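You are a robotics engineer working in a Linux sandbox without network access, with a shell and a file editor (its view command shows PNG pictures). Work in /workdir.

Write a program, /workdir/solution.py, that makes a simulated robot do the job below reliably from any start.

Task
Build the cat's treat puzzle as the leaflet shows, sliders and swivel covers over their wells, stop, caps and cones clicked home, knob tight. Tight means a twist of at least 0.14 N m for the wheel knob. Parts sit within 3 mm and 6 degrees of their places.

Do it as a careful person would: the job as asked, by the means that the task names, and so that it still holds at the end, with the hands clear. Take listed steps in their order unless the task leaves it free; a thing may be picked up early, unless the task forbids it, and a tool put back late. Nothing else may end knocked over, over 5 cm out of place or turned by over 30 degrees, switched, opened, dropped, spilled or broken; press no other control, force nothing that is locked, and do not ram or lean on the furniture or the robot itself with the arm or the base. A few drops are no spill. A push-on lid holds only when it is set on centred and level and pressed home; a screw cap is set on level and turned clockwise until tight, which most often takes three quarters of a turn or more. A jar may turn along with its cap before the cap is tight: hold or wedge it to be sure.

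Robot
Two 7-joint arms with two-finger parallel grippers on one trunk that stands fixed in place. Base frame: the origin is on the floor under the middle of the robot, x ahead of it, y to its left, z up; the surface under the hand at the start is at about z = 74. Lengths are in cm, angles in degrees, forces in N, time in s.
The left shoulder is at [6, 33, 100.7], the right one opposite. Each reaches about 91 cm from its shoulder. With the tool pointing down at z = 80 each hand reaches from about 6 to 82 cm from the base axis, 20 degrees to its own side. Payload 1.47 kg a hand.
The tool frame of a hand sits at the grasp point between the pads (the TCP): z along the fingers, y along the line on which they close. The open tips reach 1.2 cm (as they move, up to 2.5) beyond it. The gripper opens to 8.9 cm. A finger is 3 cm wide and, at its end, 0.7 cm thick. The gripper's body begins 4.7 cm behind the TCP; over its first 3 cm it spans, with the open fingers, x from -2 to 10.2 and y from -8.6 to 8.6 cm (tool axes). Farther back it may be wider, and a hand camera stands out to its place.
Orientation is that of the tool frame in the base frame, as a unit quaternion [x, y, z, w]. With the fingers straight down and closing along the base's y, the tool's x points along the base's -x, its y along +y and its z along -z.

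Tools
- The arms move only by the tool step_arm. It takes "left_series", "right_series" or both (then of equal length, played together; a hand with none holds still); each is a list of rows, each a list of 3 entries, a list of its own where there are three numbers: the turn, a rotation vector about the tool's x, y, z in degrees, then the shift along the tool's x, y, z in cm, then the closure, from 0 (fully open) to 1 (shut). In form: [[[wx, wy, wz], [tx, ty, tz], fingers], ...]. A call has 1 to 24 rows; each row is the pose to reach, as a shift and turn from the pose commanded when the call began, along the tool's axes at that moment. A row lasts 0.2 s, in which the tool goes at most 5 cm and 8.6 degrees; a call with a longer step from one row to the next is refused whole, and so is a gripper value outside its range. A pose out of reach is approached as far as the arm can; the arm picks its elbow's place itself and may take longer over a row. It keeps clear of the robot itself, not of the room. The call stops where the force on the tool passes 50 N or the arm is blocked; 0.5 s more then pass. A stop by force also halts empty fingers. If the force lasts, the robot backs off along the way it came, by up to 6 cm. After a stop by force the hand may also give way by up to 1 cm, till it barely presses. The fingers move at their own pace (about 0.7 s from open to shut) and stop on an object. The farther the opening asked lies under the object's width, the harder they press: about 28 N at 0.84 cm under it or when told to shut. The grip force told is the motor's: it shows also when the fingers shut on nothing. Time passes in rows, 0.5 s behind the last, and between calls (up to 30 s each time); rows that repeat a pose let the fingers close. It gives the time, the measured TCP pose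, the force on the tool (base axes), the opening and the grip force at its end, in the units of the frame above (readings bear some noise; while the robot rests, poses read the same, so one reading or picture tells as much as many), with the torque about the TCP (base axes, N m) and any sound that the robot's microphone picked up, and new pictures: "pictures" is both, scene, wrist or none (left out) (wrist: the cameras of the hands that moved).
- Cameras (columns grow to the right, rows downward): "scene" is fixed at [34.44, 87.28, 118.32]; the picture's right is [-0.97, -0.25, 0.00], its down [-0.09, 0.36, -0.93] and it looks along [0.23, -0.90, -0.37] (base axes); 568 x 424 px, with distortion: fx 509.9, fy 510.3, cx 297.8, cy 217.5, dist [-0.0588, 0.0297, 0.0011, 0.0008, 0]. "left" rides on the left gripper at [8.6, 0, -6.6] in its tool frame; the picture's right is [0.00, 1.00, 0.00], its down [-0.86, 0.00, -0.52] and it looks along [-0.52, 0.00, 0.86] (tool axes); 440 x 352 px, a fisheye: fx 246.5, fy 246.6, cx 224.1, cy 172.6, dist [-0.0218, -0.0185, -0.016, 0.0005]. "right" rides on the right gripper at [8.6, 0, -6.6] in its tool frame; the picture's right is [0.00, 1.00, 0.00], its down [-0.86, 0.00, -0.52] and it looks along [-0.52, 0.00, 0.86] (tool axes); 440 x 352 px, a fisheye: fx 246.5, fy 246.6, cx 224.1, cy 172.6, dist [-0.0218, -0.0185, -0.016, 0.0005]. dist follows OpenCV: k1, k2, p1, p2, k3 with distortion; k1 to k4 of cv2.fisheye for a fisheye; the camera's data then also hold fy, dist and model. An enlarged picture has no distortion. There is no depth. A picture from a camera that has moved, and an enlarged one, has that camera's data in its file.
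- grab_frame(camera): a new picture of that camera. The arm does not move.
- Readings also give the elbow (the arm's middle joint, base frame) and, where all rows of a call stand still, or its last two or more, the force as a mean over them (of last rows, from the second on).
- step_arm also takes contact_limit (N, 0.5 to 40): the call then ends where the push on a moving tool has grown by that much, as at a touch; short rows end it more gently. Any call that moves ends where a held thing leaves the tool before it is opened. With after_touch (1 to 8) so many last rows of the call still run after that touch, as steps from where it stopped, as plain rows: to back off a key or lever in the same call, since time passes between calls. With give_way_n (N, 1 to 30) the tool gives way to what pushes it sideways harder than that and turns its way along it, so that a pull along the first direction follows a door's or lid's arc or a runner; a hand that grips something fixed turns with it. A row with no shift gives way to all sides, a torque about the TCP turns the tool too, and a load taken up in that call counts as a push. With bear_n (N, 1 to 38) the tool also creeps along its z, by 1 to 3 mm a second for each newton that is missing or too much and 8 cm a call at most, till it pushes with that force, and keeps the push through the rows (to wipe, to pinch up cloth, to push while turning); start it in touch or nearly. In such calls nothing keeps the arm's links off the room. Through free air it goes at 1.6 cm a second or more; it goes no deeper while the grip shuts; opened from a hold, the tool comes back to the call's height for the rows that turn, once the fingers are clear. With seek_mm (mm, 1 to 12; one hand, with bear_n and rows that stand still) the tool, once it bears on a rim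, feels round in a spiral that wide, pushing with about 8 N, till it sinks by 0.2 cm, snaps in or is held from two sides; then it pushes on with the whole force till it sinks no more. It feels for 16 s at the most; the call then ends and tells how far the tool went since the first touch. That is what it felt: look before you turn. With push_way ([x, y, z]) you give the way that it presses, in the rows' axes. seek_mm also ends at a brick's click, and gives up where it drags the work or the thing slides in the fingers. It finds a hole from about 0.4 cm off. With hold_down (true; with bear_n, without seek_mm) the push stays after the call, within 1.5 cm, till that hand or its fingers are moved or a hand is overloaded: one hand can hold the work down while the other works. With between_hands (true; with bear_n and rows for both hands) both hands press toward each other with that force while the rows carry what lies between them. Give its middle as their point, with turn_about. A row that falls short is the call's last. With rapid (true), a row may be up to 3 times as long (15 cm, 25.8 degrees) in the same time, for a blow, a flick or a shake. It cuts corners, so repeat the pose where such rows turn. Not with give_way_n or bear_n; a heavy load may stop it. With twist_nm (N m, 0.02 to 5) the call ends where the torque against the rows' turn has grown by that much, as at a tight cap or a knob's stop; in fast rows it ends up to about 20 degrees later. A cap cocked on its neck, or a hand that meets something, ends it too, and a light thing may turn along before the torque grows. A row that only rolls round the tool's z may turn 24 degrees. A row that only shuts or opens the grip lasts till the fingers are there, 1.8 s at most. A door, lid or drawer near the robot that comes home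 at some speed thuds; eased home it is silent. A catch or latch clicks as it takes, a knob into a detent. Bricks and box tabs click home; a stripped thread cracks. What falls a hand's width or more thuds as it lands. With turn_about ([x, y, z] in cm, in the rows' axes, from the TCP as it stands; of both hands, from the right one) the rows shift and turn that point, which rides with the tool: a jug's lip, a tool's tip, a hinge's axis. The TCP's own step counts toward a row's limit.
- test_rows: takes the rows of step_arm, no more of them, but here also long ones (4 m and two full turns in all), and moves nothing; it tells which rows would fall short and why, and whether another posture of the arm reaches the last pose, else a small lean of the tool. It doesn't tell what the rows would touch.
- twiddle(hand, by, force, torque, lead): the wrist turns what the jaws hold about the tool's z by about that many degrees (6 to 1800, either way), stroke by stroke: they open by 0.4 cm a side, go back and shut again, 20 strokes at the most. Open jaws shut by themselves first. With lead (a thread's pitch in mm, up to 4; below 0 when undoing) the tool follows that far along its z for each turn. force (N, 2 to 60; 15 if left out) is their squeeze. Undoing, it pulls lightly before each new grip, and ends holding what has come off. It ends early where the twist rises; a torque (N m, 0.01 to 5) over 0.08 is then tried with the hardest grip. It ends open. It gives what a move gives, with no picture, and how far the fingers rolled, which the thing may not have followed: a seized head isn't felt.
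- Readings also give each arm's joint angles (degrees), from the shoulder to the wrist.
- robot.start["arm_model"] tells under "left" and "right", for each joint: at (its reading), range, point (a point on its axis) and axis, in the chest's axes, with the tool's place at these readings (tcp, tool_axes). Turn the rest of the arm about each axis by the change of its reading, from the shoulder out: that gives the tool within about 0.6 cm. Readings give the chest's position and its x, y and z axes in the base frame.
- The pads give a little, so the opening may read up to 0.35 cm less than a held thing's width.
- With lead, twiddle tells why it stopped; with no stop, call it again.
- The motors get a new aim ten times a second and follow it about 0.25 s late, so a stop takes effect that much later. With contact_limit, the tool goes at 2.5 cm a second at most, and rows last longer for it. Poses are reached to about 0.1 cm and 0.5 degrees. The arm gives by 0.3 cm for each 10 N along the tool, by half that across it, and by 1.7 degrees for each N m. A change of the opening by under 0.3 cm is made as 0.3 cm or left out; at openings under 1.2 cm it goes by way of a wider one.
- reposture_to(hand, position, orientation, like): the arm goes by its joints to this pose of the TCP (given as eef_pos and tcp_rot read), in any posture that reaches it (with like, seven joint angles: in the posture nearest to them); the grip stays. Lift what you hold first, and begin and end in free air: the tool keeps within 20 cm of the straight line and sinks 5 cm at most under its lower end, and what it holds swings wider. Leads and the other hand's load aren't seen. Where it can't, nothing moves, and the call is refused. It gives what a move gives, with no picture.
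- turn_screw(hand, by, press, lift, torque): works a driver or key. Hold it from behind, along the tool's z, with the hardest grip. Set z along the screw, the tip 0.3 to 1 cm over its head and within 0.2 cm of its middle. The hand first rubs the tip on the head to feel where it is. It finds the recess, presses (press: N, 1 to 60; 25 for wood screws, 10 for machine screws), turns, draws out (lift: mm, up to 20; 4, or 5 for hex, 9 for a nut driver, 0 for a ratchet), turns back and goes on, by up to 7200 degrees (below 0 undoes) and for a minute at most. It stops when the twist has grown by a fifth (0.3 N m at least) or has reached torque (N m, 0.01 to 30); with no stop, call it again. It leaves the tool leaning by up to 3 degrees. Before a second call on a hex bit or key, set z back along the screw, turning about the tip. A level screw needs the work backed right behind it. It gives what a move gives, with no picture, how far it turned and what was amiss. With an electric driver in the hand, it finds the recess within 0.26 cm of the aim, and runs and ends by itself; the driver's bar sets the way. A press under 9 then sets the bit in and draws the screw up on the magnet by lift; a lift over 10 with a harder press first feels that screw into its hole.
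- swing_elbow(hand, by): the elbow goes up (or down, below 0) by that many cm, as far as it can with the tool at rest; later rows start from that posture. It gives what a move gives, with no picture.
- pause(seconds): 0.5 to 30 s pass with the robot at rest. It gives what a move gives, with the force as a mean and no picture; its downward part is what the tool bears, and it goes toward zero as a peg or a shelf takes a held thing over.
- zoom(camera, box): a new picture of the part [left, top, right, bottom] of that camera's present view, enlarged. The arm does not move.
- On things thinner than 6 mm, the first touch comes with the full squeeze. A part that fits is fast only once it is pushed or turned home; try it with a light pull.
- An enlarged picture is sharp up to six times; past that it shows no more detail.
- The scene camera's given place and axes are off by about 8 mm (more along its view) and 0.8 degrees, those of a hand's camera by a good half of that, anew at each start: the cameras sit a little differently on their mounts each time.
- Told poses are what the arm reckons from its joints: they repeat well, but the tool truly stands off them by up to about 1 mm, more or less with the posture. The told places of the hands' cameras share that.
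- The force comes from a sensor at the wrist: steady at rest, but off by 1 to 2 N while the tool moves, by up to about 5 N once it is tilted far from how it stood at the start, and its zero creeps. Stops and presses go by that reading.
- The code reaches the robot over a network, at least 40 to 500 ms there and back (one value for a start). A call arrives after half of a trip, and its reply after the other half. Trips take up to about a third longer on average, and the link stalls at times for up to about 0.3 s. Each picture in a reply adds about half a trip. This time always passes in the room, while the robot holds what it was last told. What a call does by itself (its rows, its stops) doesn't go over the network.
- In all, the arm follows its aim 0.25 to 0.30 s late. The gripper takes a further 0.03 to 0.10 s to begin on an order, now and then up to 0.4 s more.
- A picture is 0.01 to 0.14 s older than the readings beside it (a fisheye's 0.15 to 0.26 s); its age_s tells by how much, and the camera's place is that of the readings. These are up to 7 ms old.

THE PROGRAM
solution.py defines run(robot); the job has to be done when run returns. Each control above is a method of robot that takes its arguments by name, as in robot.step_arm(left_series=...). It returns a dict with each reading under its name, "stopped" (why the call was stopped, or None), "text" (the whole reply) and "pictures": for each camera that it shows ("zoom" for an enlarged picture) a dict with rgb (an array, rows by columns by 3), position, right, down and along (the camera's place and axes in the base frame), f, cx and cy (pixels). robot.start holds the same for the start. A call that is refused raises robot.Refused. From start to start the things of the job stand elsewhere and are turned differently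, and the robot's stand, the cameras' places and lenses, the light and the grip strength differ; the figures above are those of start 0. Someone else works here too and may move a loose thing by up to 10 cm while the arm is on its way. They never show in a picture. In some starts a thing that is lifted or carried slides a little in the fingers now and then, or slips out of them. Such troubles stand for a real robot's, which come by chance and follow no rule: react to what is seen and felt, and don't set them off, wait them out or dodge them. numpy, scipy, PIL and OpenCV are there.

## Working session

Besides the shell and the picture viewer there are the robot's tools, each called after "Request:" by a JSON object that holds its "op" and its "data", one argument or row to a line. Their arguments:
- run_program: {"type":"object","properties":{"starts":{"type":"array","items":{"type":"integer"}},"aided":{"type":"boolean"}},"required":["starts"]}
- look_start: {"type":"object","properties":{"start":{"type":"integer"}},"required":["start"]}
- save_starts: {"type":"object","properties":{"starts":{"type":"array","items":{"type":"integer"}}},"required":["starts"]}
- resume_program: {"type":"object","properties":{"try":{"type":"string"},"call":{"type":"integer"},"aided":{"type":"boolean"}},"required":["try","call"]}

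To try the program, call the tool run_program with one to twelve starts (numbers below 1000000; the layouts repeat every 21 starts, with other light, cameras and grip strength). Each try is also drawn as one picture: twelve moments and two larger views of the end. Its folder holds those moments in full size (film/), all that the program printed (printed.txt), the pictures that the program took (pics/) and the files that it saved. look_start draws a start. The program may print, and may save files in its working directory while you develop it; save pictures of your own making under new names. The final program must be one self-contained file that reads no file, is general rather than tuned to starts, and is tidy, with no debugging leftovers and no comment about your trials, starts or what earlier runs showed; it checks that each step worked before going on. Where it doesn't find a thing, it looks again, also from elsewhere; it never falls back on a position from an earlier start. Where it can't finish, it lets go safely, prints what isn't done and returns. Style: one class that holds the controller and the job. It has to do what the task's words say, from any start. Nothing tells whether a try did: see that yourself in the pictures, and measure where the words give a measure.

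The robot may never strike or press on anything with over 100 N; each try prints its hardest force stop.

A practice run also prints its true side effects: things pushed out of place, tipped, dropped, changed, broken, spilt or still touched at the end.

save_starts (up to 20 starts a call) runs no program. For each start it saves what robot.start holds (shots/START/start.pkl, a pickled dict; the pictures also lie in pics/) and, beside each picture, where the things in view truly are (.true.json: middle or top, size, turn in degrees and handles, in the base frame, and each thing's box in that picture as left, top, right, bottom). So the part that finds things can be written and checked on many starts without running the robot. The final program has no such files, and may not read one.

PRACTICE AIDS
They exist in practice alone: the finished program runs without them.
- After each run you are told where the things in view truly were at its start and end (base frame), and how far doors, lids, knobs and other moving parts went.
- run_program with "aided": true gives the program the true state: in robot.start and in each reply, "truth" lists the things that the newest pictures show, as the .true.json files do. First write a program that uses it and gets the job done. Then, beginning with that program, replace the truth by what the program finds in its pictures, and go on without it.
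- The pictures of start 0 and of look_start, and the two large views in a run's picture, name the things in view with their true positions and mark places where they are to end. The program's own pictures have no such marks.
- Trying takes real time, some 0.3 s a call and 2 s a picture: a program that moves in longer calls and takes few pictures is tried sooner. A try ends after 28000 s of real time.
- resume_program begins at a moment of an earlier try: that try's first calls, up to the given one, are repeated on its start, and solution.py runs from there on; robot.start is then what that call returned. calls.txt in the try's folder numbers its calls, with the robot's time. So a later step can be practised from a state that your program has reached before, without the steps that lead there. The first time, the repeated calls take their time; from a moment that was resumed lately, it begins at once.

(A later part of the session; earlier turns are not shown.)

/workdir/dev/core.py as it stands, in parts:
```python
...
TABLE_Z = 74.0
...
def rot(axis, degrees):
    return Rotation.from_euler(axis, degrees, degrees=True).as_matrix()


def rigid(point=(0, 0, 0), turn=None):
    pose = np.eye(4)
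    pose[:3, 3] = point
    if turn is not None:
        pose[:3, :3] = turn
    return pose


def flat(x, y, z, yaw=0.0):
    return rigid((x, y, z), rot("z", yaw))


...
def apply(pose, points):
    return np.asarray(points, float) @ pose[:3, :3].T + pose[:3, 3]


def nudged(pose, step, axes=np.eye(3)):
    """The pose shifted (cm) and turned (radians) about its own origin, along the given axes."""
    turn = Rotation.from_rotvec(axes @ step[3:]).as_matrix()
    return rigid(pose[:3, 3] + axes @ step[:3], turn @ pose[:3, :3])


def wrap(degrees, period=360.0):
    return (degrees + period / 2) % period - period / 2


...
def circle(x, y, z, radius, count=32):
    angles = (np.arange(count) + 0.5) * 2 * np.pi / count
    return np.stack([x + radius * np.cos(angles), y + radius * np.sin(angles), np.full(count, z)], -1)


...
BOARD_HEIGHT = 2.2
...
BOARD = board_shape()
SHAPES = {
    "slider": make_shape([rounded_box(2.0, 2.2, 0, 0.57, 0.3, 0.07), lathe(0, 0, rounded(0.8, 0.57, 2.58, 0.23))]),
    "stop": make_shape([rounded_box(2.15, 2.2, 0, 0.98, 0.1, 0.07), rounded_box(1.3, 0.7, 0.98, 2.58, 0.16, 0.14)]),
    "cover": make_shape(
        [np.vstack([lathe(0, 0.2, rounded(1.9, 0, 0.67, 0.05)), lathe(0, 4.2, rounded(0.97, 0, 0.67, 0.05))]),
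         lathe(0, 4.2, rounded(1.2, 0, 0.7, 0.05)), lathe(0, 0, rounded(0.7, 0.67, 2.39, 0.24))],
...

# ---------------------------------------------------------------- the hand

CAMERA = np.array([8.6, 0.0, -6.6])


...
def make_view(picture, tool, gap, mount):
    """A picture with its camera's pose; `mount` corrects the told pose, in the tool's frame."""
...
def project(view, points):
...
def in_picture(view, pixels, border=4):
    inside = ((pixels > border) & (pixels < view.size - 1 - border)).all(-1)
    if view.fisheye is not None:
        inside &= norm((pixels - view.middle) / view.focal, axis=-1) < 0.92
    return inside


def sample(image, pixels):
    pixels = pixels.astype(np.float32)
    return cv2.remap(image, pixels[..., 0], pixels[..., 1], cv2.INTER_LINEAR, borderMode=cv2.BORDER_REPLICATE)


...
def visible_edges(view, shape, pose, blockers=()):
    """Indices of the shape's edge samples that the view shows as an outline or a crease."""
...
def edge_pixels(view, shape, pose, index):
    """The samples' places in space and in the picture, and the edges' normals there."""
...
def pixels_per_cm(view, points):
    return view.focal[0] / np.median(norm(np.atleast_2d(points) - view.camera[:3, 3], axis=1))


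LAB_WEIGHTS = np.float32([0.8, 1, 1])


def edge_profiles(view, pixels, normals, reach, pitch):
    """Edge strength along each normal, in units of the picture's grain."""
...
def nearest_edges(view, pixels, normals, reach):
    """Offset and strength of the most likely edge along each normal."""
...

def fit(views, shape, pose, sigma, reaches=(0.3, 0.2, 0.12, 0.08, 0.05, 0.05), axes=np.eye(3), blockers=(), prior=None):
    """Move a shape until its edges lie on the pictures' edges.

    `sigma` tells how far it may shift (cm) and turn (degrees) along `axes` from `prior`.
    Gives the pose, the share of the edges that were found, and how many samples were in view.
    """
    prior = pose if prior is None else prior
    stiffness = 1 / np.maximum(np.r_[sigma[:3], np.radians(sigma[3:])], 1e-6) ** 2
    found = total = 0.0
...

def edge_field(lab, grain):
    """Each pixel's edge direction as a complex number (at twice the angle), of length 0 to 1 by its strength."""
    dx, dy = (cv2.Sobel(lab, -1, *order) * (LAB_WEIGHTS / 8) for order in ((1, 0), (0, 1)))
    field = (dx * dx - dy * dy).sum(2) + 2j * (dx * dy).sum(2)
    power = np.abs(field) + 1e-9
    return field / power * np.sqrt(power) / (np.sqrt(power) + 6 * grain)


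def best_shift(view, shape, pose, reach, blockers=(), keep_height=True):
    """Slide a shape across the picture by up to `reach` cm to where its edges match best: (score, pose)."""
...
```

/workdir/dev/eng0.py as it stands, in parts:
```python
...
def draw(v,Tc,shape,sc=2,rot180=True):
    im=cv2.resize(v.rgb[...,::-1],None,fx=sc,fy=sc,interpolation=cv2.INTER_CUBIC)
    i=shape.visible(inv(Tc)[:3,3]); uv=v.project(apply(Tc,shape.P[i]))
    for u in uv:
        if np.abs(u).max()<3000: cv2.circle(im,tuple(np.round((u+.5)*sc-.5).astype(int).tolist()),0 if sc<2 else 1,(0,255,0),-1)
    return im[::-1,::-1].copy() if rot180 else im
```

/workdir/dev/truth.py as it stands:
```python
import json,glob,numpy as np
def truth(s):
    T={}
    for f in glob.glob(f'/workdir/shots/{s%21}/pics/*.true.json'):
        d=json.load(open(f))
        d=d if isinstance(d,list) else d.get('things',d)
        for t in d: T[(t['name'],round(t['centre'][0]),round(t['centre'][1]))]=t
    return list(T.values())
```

```bash
cd /workdir && python3 - <<'E'
s=open('dev/core.py').read()
a=s.index('def fit(views'); b=s.index('def edge_field')
new='''def edge_equations(view, shape, pose, reach, axes=np.eye(3), blockers=()):
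    """Normal equations for the step that brings the shape's edges onto the view's, and how many of them were found."""
    index = visible_edges(view, shape, pose, blockers)
    if len(index) < 5:
        return np.zeros((6, 6)), np.zeros(6), 0.0, 0.0
    points, pixels, normals = edge_pixels(view, shape, pose, index)
    scale = pixels_per_cm(view, points)
    span = max(2.0, reach * scale)
    offsets, strength = nearest_edges(view, pixels, normals, span)
    slope = np.stack([((project(view, points + 1e-3 * axis) - pixels) * normals).sum(1) / 1e-3 for axis in axes.T], 1)
    jacobian = np.hstack([slope, np.cross((points - pose[:3, 3]) @ axes, slope)])
    spread = max(0.6, span / 3)
    weight = shape.weight[index] * ((strength - 1.5) / 4).clip(0, 1) / (1 + (offsets / spread) ** 2) ** 2 / spread ** 2
    found = shape.weight[index] @ ((strength > 2.5) & (np.abs(offsets) < max(0.9, 0.035 * scale)))
    return jacobian.T @ (jacobian * weight[:, None]), jacobian.T @ (weight * offsets), found, shape.weight[index].sum()


def fit(views, shape, pose, sigma, reaches=FINE, axes=np.eye(3), blockers=(), prior=None):
    """Move a shape until its edges lie on the pictures' edges.

    `sigma` tells how far it may shift (cm) and turn (degrees) along `axes` from `prior`.
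    Gives the pose, the share of the edges that were found, how many samples were in view, and how firmly they hold it.
    """
    prior = pose if prior is None else prior
    stiffness = 1 / np.maximum(np.r_[sigma[:3], np.radians(sigma[3:])], 1e-6) ** 2
    for reach in reaches:
        matrix, vector, found, seen = map(sum, zip(*[edge_equations(v, shape, pose, reach, axes, blockers) for v in views]))
        step = np.linalg.solve(matrix + np.diag(stiffness), vector - stiffness * difference(pose, prior, axes))
        pose = nudged(pose, step, axes)
    return Record(pose=pose, share=found / max(seen, 1e-6), seen=seen, firmness=matrix)


'''
s=s[:a]+new+s[b:]
s=s.replace('''def wrap(degrees''','''def difference(pose, origin, axes=np.eye(3)):
    """The step by which `origin` has to be nudged to become `pose`."""
    turn = Rotation.from_matrix(pose[:3, :3] @ origin[:3, :3].T).as_rotvec()
    return np.r_[(pose[:3, 3] - origin[:3, 3]) @ axes, turn @ axes]


def wrap(degrees''')
s=s.replace('''LAB_WEIGHTS = np.float32([0.8, 1, 1])
''','''LAB_WEIGHTS = np.float32([0.8, 1, 1])
FINE = (0.3, 0.2, 0.12, 0.08, 0.05, 0.05)
COARSE = (0.8, 0.6, 0.45) + FINE
''')
s=s.replace('''        inside &= norm((pixels - view.middle) / view.focal, axis=-1) < 0.92
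''','''        angles = (pixels - view.middle) / view.focal
        inside &= (norm(angles, axis=-1) < 0.92) & (angles[..., 1] < 0.52)
''')
open('dev/core.py','w').write(s)
E
cat > dev/find.py <<'E'


# ---------------------------------------------------------------- finding things on the table

CELL = 0.4
GRID = np.stack(np.meshgrid(np.arange(16, 108, CELL), np.arange(-72, 80, CELL), indexing="ij"), -1)


def cells(points):
    index = np.round((np.asarray(points)[..., :2] - GRID[0, 0]) / CELL).astype(int).clip(0, np.array(GRID.shape[:2]) - 1)
    return index[..., 0], index[..., 1]


def disc(radius):
    reach = int(np.ceil(radius / CELL))
    return (np.hypot(*np.mgrid[-reach:reach + 1, -reach:reach + 1]) * CELL <= radius).astype(np.uint8)


def silhouette(view, shape, pose):
    mask = np.zeros(view.size[::-1], np.uint8)
    for solid in shape.solids:
        cv2.fillConvexPoly(mask, cv2.convexHull(project(view, apply(pose, solid)).clip(-4000, 4000).astype(np.int32)), 1)
    return mask


def from_above(view, image, z):
    """The picture laid on the level plane at height z, and how well each cell is seen (0 to 1)."""
    points = np.dstack([GRID, np.full(GRID.shape[:2], z)])
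    pixels = project(view, points)
    hand = cv2.dilate(silhouette(view, view.hand, view.tool @ rigid()), np.ones((21, 21), np.uint8))
    rays = view.camera[:3, 3] - points
    steepness = rays[..., 2] / norm(rays, axis=2)
    return sample(image, pixels), in_picture(view, pixels) * (sample(hand, pixels) == 0) * (steepness > 0.55) * steepness ** 2


def find_board(views):
    """The board's pose, from the place and turn at which its edges match the views best."""
    field = weight = 0
    for view in views:
        lab, seen = from_above(view, view.lab, TABLE_Z + BOARD_HEIGHT + 0.3)
        field, weight = field + seen * edge_field(lab, view.grain), weight + seen
    size = [fft.next_fast_len(n) for n in GRID.shape[:2]]
    spectrum = fft.fft2((field / (weight + 0.2)).astype(np.complex64), size)
    level = BOARD.sharp & (np.abs(BOARD.tangents[:, 2]) < 0.1) & (BOARD.points[:, 2] > -0.1) & (BOARD.points[:, 2] < 1)
    level &= (BOARD.left[:, 2] > 0.9) | (BOARD.right[:, 2] > 0.9)
    guesses = []
    for yaw in range(0, 360, 3):
        points, tangents = (v[level] @ rot("z", yaw).T for v in (BOARD.points, BOARD.tangents))
        template = np.zeros(size, np.complex64)
        np.add.at(template, tuple(np.round(points[:, :2] / CELL).astype(int).T), (tangents[:, 0] - 1j * tangents[:, 1]) ** 2)
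        scores = fft.ifft2(spectrum * fft.fft2(template).conj()).real[:GRID.shape[0], :GRID.shape[1]]
        scores = cv2.GaussianBlur(scores, (0, 0), 1)
        guesses.append((scores.max(), *GRID[np.unravel_index(scores.argmax(), scores.shape)], yaw))
    return sorted(guesses)[::-1]
E
cat > dev/t1.py <<'E'
import sys,pickle,time; sys.path.insert(0,'dev')
exec(open('dev/core.py').read()+open('dev/find.py').read())
from truth import truth
for s in (1,4,5):
    V=[make_view(p,t,g,np.eye(4)) for h,p,t,g in pickle.load(open(f'runs/006_start{s}/survey.pkl','rb'))]
    t=time.time(); g=find_board(V); print(s,time.time()-t,[(t['centre'],t['yaw']) for t in truth(s) if 'board' in t['name']])
    print(np.round(g[:8],1))
    for v in V: print(np.round(find_board([v])[0],1))
E
python3 dev/t1.py
```

```text
1 0.38080692291259766 [([55.1, 5.1, 77.0], 7.0)]
[[454.1  55.6   4.8   9. ]
 [450.8  56.    4.4   6. ]
 [394.1  56.    4.4   3. ]
 [380.5  55.6   4.8  12. ]
 [313.8  54.4 -10.8 186. ]
 [309.3  54.8 -10.8 189. ]
 [306.7  56.    4.    0. ]
 [285.6  55.6   5.2  15. ]]
[358.   55.2   4.8   9. ]
[283.8  54.8   4.4   9. ]
[219.2  55.2   5.2   6. ]
[444.8  56.    4.8   6. ]
[388.7  56.4   4.    6. ]
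[423.2  56.    4.4   6. ]
4 0.36520957946777344 [([55.6, -8.0, 77.0], 175.0)]
[[442.9  56.4  -8.  174. ]
 [414.2  56.4  -8.  177. ]
 [387.3  56.4  -7.6 171. ]
 [348.5  56.4  -8.4 180. ]
 [309.1  56.4  -7.6 168. ]
 [286.1  61.6   6.8 354. ]
 [277.6  60.8   6.8 357. ]
 [268.   56.4  -8.8 183. ]]
[206.4  55.6  -8.4 174. ]
[202.8  55.6  -8.4 177. ]
[270.6  55.6  -8.  174. ]
[468.3  56.4  -7.6 174. ]
[423.6  56.8  -8.  174. ]
[463.1  56.8  -8.4 174. ]
5 0.35060787200927734 [([57.8, 5.4, 77.0], 87.0)]
[[576.1  58.    5.2  87. ]
 [529.5  58.    4.8  90. ]
 [516.9  58.4   5.2  84. ]
 [415.6  57.6   4.8  93. ]
 [404.3  58.8   4.8  81. ]
 [385.   73.2   1.2 267. ]
 [365.5  73.2   1.6 270. ]
 [344.2  73.2   0.8 264. ]]
[442.7  58.    5.2  87. ]
[423.4  58.    5.2  87. ]
[383.8  58.    5.2  87. ]
[439.9  58.    4.8  87. ]
[451.3  58.4   4.4  87. ]
[375.4  58.    4.4  87. ]
```

```bash
cd /workdir && python3 - <<'E'
s=open('dev/find.py').read()
s=s.replace("view.tool @ rigid()","view.tool")
a=s.index("    guesses = []")
s=s[:a]+'''    guesses = []
    for yaw in range(0, 360, 3):
        points, tangents = (v[level] @ rot("z", yaw).T for v in (BOARD.points, BOARD.tangents))
        template = np.zeros(size, np.complex64)
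        np.add.at(template, tuple(np.round(points[:, :2] / CELL).astype(int).T), (tangents[:, 0] - 1j * tangents[:, 1]) ** 2)
        scores = fft.ifft2(spectrum * fft.fft2(template).conj()).real[:GRID.shape[0], :GRID.shape[1]]
        scores = cv2.GaussianBlur(scores, (0, 0), 1)
        guesses.append((scores.max(), *GRID[np.unravel_index(scores.argmax(), scores.shape)], yaw))
    _, x, y, yaw = max(guesses)
    return flat(x, y, TABLE_Z + BOARD_HEIGHT, yaw)


def table_colour(views):
    shots = [from_above(view, view.rgb, TABLE_Z) for view in views]
    colours = np.vstack([rgb[seen > 0] for rgb, seen in shots])
    return np.median(colours[colours[:, 0] > 1.35 * colours[:, 2]], axis=0)


def colour_labels(rgb, table):
    """Each pixel's nearest entry of COLOURS, and its brightness, both relative to the table's wood."""
    logs = np.log((rgb + 0.02) / (table + 0.02))
    hues = logs[..., [0, 2]] - logs[..., [1]]
    return np.stack([norm(hues - hue, axis=-1) for hue in np.float32(list(COLOURS.values()))]).argmin(0), logs[..., 1]


def has_colour(labels, brightness, kind):
    low, high = kind.brightness
    return (labels == list(COLOURS).index(kind.colour)) & (brightness > low) & (brightness < high)


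def spots(views, kinds, z=TABLE_Z):
    """For each kind, the places where a patch of its colour and size stands out, the likeliest first."""
    shots = [from_above(view, view.rgb, z + 1) for view in views]
    shots = [(*colour_labels(rgb, view.table), seen) for view, (rgb, seen) in zip(views, shots)]
    weight = sum(seen for *_, seen in shots) + 0.02
    found = {}
    for kind in kinds:
        share = sum(has_colour(labels, brightness, kind) * seen for labels, brightness, seen in shots) / weight
        inner, gap, outer = disc(kind.patch), disc(kind.shape.radius + 0.5), disc(kind.shape.radius + 2)
        inside, near, far = (cv2.filter2D(share, -1, k.astype(float)) for k in (inner, gap, outer))
        contrast = inside / inner.sum() - 1.5 * (far - near) / (outer.sum() - gap.sum())
        contrast = cv2.GaussianBlur(contrast, (0, 0), 1.5)
        peaks = (contrast == cv2.dilate(contrast, disc(kind.patch + 1))) & (contrast > 0.15)
        found[kind.name] = [(*GRID[peaks][i], contrast[peaks][i]) for i in np.argsort(-contrast[peaks])]
    return found
'''
open('dev/find.py','w').write(s)
c=open('dev/core.py').read()
c=c.replace('''

# ---------------------------------------------------------------- the hand
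''','''
COLOURS = {  # log(red / green) and log(blue / green), less those of the table
    "wood": (0, 0), "grey": (-0.23, 0.36), "red": (0.85, 0.25), "yellow": (0.01, -1.0), "green": (-0.85, -0.22),
    "blue": (-0.73, 0.92), "orange": (0.38, -0.4), "purple": (0.12, 1.0), "teal": (-1.0, 0.39)}


def make_kind(name, shape, colour, patch, brightness=(-3, 3)):
    return Record(name=name, shape=SHAPES[shape], form=shape, colour=colour, patch=patch, brightness=brightness)


KINDS = {k.name: k for k in [make_kind(c + " slider", "slider", c, 2.0) for c in ("red", "yellow", "green", "blue")] + [
    make_kind("stop", "stop", "grey", 2.1, (-1.3, 0.3)), make_kind("cover", "cover", "orange", 1.8), make_kind("cap", "cap", "grey", 1.0, (-3, -0.45)),
    make_kind("hat", "hat", "purple", 2.0), make_kind("cone", "cone", "teal", 1.3), make_kind("wheel", "wheel", "grey", 3.8, (-1, 3)), make_kind("knob", "knob", "red", 1.4)]}


# ---------------------------------------------------------------- the hand
''')
open('dev/core.py','w').write(c)
E
cat > dev/t1.py <<'E'
import sys,pickle,time; sys.path.insert(0,'dev')
exec(open('dev/core.py').read()+open('dev/find.py').read())
from truth import truth
ims=[]
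for s in (1,4,5):
    D=pickle.load(open(f'runs/006_start{s}/survey.pkl','rb'))
    V=[make_view(p,t,g,np.eye(4)) for h,p,t,g in D]
    for k in (0,3):
        tc=table_colour(V[k:k+3])
        for v in V[k:k+3]: v.table=tc
    t=time.time(); F=spots(V,KINDS.values()); print(s,time.time()-t)
    for k,l in F.items(): print('  ',k,' '.join(f'({x:.0f},{y:.0f}):{c:.2f}' for x,y,c in l[:7]))
    sh=[from_above(v,v.rgb,74.) for v in V]
    fused=sum(r*w[...,None]**2 for r,w in sh)/(sum(w**2 for r,w in sh)[...,None]+1e-6)
    wood=sum((colour_labels(r,v.table)[0]==0)*(w>0) for v,(r,w) in zip(V,sh))/np.maximum(1,sum(w>0 for r,w in sh))
    ims.append(np.hstack([fused[::-1,::-1],np.dstack([np.where(wood>0,.5+wood/2,0)]*3)[::-1,::-1]]))
cv2.imwrite('v/a.png',cv2.resize((np.vstack(ims)[...,::-1]*255).astype(np.uint8),None,fx=1.7,fy=1.7))
E
python3 dev/t1.py
```

```text
1 0.39820218086242676
   red slider (65,25):0.80 (73,-29):0.52
   yellow slider (58,30):0.71
   green slider (74,27):0.82 (81,-72):0.52 (86,-66):0.52 (68,-72):0.38 (80,-62):0.34 (64,-62):0.29 (72,-66):0.24
   blue slider (78,34):0.77
   stop (49,-40):0.87 (16,66):0.69 (16,37):0.58 (16,77):0.57 (102,68):0.50 (96,-15):0.50 (16,60):0.47
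   cover (50,46):0.78 (71,42):0.68 (101,-12):0.42 (102,54):0.41 (71,60):0.41 (37,27):0.21
   cap (108,11):0.51 (81,72):0.41 (69,33):0.40 (19,12):0.38 (99,28):0.38 (55,72):0.38 (85,63):0.35
   hat (51,-24):0.71 (42,-12):0.67
   cone (72,-18):0.57 (66,-15):0.56 (56,-18):0.55 (29,-23):0.53
   wheel (83,-26):0.76 (16,36):0.52 (49,-39):0.44 (16,19):0.40 (72,80):0.39 (16,63):0.39 (95,48):0.38
   knob (65,24):0.74 (73,-29):0.69
4 0.37286949157714844
   red slider (36,21):0.74 (61,72):0.60 (50,-31):0.52
   yellow slider (72,26):0.55
   green slider (50,24):0.74 (85,-72):0.59 (80,-67):0.29 (71,-72):0.29 (64,-67):0.23
   blue slider (46,15):0.63
   stop (32,-34):0.69 (16,62):0.69 (16,36):0.56 (102,67):0.54 (90,74):0.52 (101,-54):0.48 (16,-6):0.43
   cover (58,28):0.72 (69,15):0.72 (48,38):0.56 (71,50):0.44
   cap (101,-52):0.66 (108,35):0.46 (108,32):0.45 (96,-27):0.44 (82,60):0.43 (60,36):0.43 (90,46):0.35
   hat (81,-34):0.76 (35,-24):0.56 (100,-9):0.24
   cone (81,-45):0.64 (54,-24):0.60 (74,-28):0.57 (33,-12):0.55
   wheel (66,-40):0.82 (16,74):0.45 (16,35):0.44 (16,60):0.37 (16,12):0.33 (32,-34):0.29 (78,-72):0.28
   knob (36,21):0.71 (50,-31):0.66 (61,72):0.35
5 0.3951878547668457
   red slider (62,31):0.77 (46,-17):0.51
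   yellow slider (61,38):0.57
   green slider (87,32):0.68 (85,-65):0.43 (71,-66):0.27 (68,-72):0.24 (64,-62):0.18 (79,-62):0.17
   blue slider (74,2):0.72
   stop (74,-16):0.88 (16,66):0.71 (16,35):0.66 (66,80):0.63 (108,36):0.56 (16,11):0.49 (16,15):0.48
   cover (54,48):0.81 (46,44):0.62 (79,40):0.60 (71,60):0.54
   cap (100,29):0.43 (56,72):0.42 (68,31):0.39 (18,59):0.36 (84,47):0.35 (68,80):0.35 (19,38):0.33
   hat (39,-13):0.76 (38,-2):0.74
   cone (49,-35):0.60 (67,-26):0.57 (56,-29):0.56 (67,-39):0.55
   wheel (77,-38):0.84 (16,80):0.63 (73,-16):0.44 (16,66):0.36 (16,17):0.35 (16,35):0.32 (78,-66):0.30
   knob (62,31):0.73 (46,-17):0.69
```

View /workdir/v/a.png

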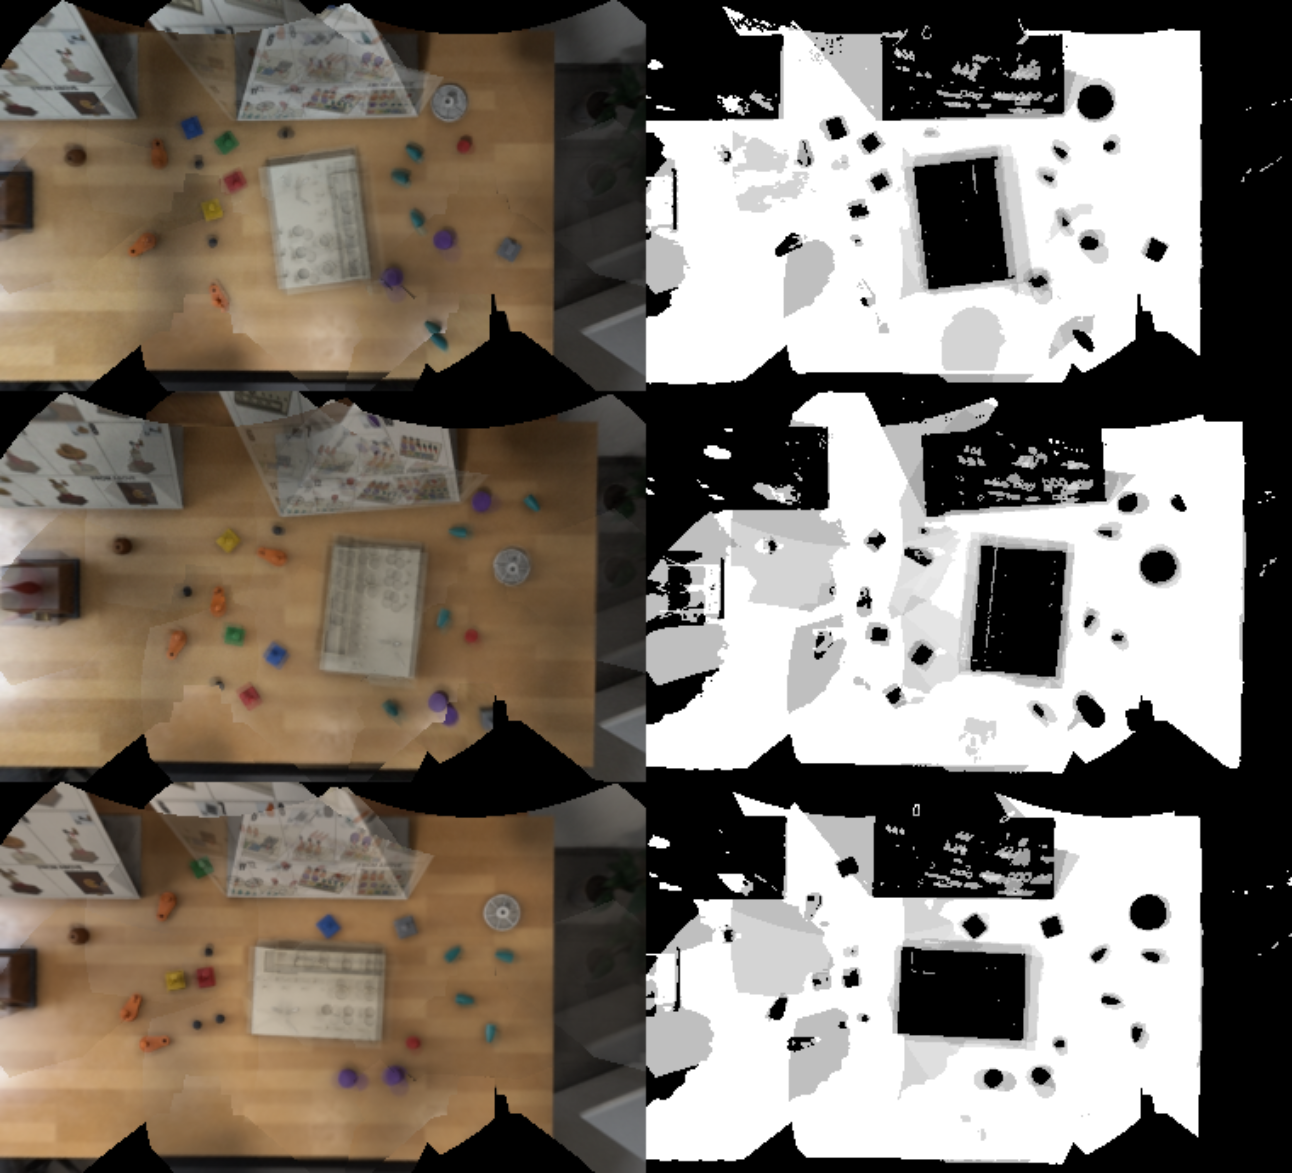

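```bash
cd /workdir && cat >> dev/find.py <<'E'


def colour_match(view, kind, pose, blockers=()):
    """How well the part's outline and the patch of its colour cover each other (0 to 1)."""
    inside = silhouette(view, kind.shape, pose)
    reach = 2 * int(0.8 * pixels_per_cm(view, pose[:3, 3])) + 1
    near = cv2.dilate(inside, np.ones((reach, reach), np.uint8))
    for shape, where in [(view.hand, view.tool), *blockers]:
        near &= 1 - silhouette(view, shape, where)
    coloured, inside = has_colour(*colour_labels(view.rgb[near > 0], view.table), kind), inside[near > 0] > 0
    return (coloured & inside).sum() / max(1, (coloured | inside).sum())


def examine(view, kind, x, y, rests, z=TABLE_Z, reach=1.5, blockers=()):
    """The part's pose near a place, tried in each resting pose and turn, with a score from 0 to 1."""
    guesses = []
    for rest in rests:
        period = kind.period if rest[2, 2] > 0.9 else 360
        for yaw in np.arange(0, max(period, 1), 15):
            guesses.append(best_shift(view, kind.shape, flat(x, y, z, yaw) @ rest, reach, blockers))
    results = []
    for _, pose in sorted(guesses, key=lambda guess: -guess[0])[:4]:
        result = fit([view], kind.shape, pose, (1, 1, 0.1, 0.5, 0.5, 15), blockers=blockers)
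        result.score = np.sqrt(result.share * colour_match(view, kind, result.pose, blockers))
        results.append(result)
    return max(results, key=lambda result: result.score)
E
python3 - <<'E'
c=open('/workdir/dev/core.py').read()
a=c.index('def make_kind'); b=c.index('# ---------------------------------------------------------------- the hand')
c=c[:a]+'''def resting(shape, tilt):
    """The shape's pose when it is tipped about its x, lies on the ground and has its middle over the origin."""
    pose = rigid(turn=rot("x", tilt))
    middle = apply(pose, shape.centre)
    return rigid((-middle[0], -middle[1], -apply(pose, shape.corners)[:, 2].min())) @ pose


def make_kind(name, count, colour, patch, period, brightness=(-3, 3), tilts=(0,)):
    form = name.split()[-1]
    return Record(name=name, count=count, shape=SHAPES[form], form=form, colour=colour, patch=patch, period=period, brightness=brightness,
                  rests=[resting(SHAPES[form], tilt) for tilt in tilts])


KINDS = {k.name: k for k in [make_kind(c + " slider", 1, c, 2.0, 180) for c in ("red", "yellow", "green", "blue")] + [
    make_kind("stop", 1, "grey", 2.1, 180, (-1.3, 0.3)), make_kind("cover", 3, "orange", 1.8, 360, (-1, 3)), make_kind("cap", 3, "grey", 1.0, 0, (-3, -0.45)),
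    make_kind("hat", 2, "purple", 2.0, 0), make_kind("cone", 4, "teal", 1.3, 0, tilts=(90, 0)), make_kind("wheel", 1, "grey", 3.8, 0, (-1, 3)),
    make_kind("knob", 1, "red", 1.4, 0)]}


'''+c[b:]
open('/workdir/dev/core.py','w').write(c)
E
cat > dev/draw.py <<'E'
def overlay(view,items,zoom=2,crop=None,blockers=()):
    im=cv2.resize((view.rgb[...,::-1]*255).astype(np.uint8),None,fx=zoom,fy=zoom,interpolation=cv2.INTER_CUBIC)
    for shape,pose,col in items:
        i=visible_edges(view,shape,pose,blockers)
        for u,v in (project(view,apply(pose,shape.points[i]))+.5)*zoom-.5:
            cv2.circle(im,(int(u*16),int(v*16)),10,col,-1,cv2.LINE_AA,4)
    if crop is not None:
        c,r=crop; u,v=((project(view,np.array(c))+.5)*zoom).astype(int)
        im=np.pad(im,((r,r),(r,r),(0,0)))[max(v,0):v+2*r,max(u,0):u+2*r]
    return im
def montage(ims,cols,path='v/a.png',labels=None):
    H=max(i.shape[0] for i in ims);W=max(i.shape[1] for i in ims)
    M=np.zeros(((len(ims)+cols-1)//cols*H,cols*W,3),np.uint8)
    for k,i in enumerate(ims):
        i=np.ascontiguousarray(i)
        if labels: cv2.putText(i,labels[k],(3,14),0,0.45,(255,255,255),1)
        M[k//cols*H:k//cols*H+i.shape[0],k%cols*W:k%cols*W+i.shape[1]]=i
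    cv2.imwrite(path,M)
E
cat > dev/t2.py <<'E'
import sys,pickle,time; sys.path.insert(0,'dev')
exec(open('dev/core.py').read()+open('dev/find.py').read()+open('dev/draw.py').read())
from truth import truth
print([t for t in truth(0) if 'cone' in t['name']])
D=pickle.load(open(f'runs/006_start1/survey.pkl','rb'))
V=[make_view(p,t,g,np.eye(4)) for h,p,t,g in D]; tc=table_colour(V)
M=pickle.load(open('dev/m5.pkl','rb')); print(M)
import glob
for f in sorted(glob.glob('runs/00[45]_start0/*.pkl')):
    if '_b' in f[15:] or '_f' in f[15:]: continue
    d=pickle.load(open(f,'rb')); print(f, type(d), list(d)[:20] if isinstance(d,dict) else len(d))
E
python3 dev/t2.py | cut -c1-300 | head -30
```

```text
[{'name': 'paw cone', 'centre': [30.7, -29.5, 75.1], 'size': [2.2, 2.2, 3.9], 'yaw': 46.0, 'tilt': 90, 'foot_top_z': [74.0, 76.2], 'box': [-11, 59, -8, 65]}]
{'left': array([ 0.05868472,  0.07487951, -0.68229551, -0.00658798, -0.00875641,
        0.00341855]), 'right': array([ 0.03350077,  0.47986607, -0.67949288, -0.00338315, -0.00161062,
       -0.00727058])}
runs/004_start0/bd0.pkl <class 'dict'> ['position', 'right', 'down', 'along', 'f', 'cx', 'cy', 'age_s', 'rgb', 'tcp', 'box']
runs/004_start0/bd1.pkl <class 'dict'> ['position', 'right', 'down', 'along', 'f', 'cx', 'cy', 'age_s', 'rgb', 'tcp', 'box']
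runs/004_start0/bd2.pkl <class 'dict'> ['position', 'right', 'down', 'along', 'f', 'cx', 'cy', 'age_s', 'rgb', 'tcp', 'box']
runs/004_start0/bd3.pkl <class 'dict'> ['position', 'right', 'down', 'along', 'f', 'cx', 'cy', 'age_s', 'rgb', 'tcp', 'box']
runs/004_start0/bd4.pkl <class 'dict'> ['position', 'right', 'down', 'along', 'f', 'cx', 'cy', 'age_s', 'rgb', 'tcp', 'box']
runs/004_start0/bd5.pkl <class 'dict'> ['position', 'right', 'down', 'along', 'f', 'cx', 'cy', 'age_s', 'rgb', 'tcp', 'box']
runs/004_start0/bd6.pkl <class 'dict'> ['position', 'right', 'down', 'along', 'f', 'cx', 'cy', 'age_s', 'rgb', 'tcp', 'box']
runs/004_start0/bd7.pkl <class 'dict'> ['position', 'right', 'down', 'along', 'f', 'cx', 'cy', 'age_s', 'rgb', 'tcp', 'box']
runs/004_start0/bf0.pkl <class 'dict'> ['position', 'right', 'down', 'along', 'f', 'cx', 'cy', 'fy', 'dist', 'model', 'age_s', 'rgb']
runs/004_start0/bf1.pkl <class 'dict'> ['position', 'right', 'down', 'along', 'f', 'cx', 'cy', 'fy', 'dist', 'model', 'age_s', 'rgb']
runs/004_start0/bf2.pkl <class 'dict'> ['position', 'right', 'down', 'along', 'f', 'cx', 'cy', 'fy', 'dist', 'model', 'age_s', 'rgb']
runs/004_start0/bf3.pkl <class 'dict'> ['position', 'right', 'down', 'along', 'f', 'cx', 'cy', 'fy', 'dist', 'model', 'age_s', 'rgb']
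runs/004_start0/bf4.pkl <class 'dict'> ['position', 'right', 'down', 'along', 'f', 'cx', 'cy', 'fy', 'dist', 'model', 'age_s', 'rgb']
runs/004_start0/bf5.pkl <class 'dict'> ['position', 'right', 'down', 'along', 'f', 'cx', 'cy', 'fy', 'dist', 'model', 'age_s', 'rgb']
runs/004_start0/bz0.pkl <class 'dict'> ['position', 'right', 'down', 'along', 'f', 'cx', 'cy', 'age_s', 'rgb', 'tcp', 'box']
runs/004_start0/bz1.pkl <class 'dict'> ['position', 'right', 'down', 'along', 'f', 'cx', 'cy', 'age_s', 'rgb', 'tcp', 'box']
runs/004_start0/bz2.pkl <class 'dict'> ['position', 'right', 'down', 'along', 'f', 'cx', 'cy', 'age_s', 'rgb', 'tcp', 'box']
runs/004_start0/bz3.pkl <class 'dict'> ['position', 'right', 'down', 'along', 'f', 'cx', 'cy', 'age_s', 'rgb', 'tcp', 'box']
runs/004_start0/bz4.pkl <class 'dict'> ['position', 'right', 'down', 'along', 'f', 'cx', 'cy', 'age_s', 'rgb', 'tcp', 'box']
runs/004_start0/bz5.pkl <class 'dict'> ['position', 'right', 'down', 'along', 'f', 'cx', 'cy', 'age_s', 'rgb', 'tcp', 'box']
runs/004_start0/cap0.pkl <class 'dict'> ['position', 'right', 'down', 'along', 'f', 'cx', 'cy', 'age_s', 'rgb', 'tcp', 'box']
runs/004_start0/cap1.pkl <class 'dict'> ['position', 'right', 'down', 'along', 'f', 'cx', 'cy', 'age_s', 'rgb', 'tcp', 'box']
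runs/004_start0/cone0.pkl <class 'dict'> ['position', 'right', 'down', 'along', 'f', 'cx', 'cy', 'age_s', 'rgb', 'tcp', 'box']
runs/004_start0/cone1.pkl <class 'dict'> ['position', 'right', 'down', 'along', 'f', 'cx', 'cy', 'age_s', 'rgb', 'tcp', 'box']
runs/004_start0/cone2.pkl <class 'dict'> ['position', 'right', 'down', 'along', 'f', 'cx', 'cy', 'age_s', 'rgb', 'tcp', 'box']
runs/004_start0/cover0.pkl <class 'dict'> ['position', 'right', 'down', 'along', 'f', 'cx', 'cy', 'age_s', 'rgb', 'tcp', 'box']
```

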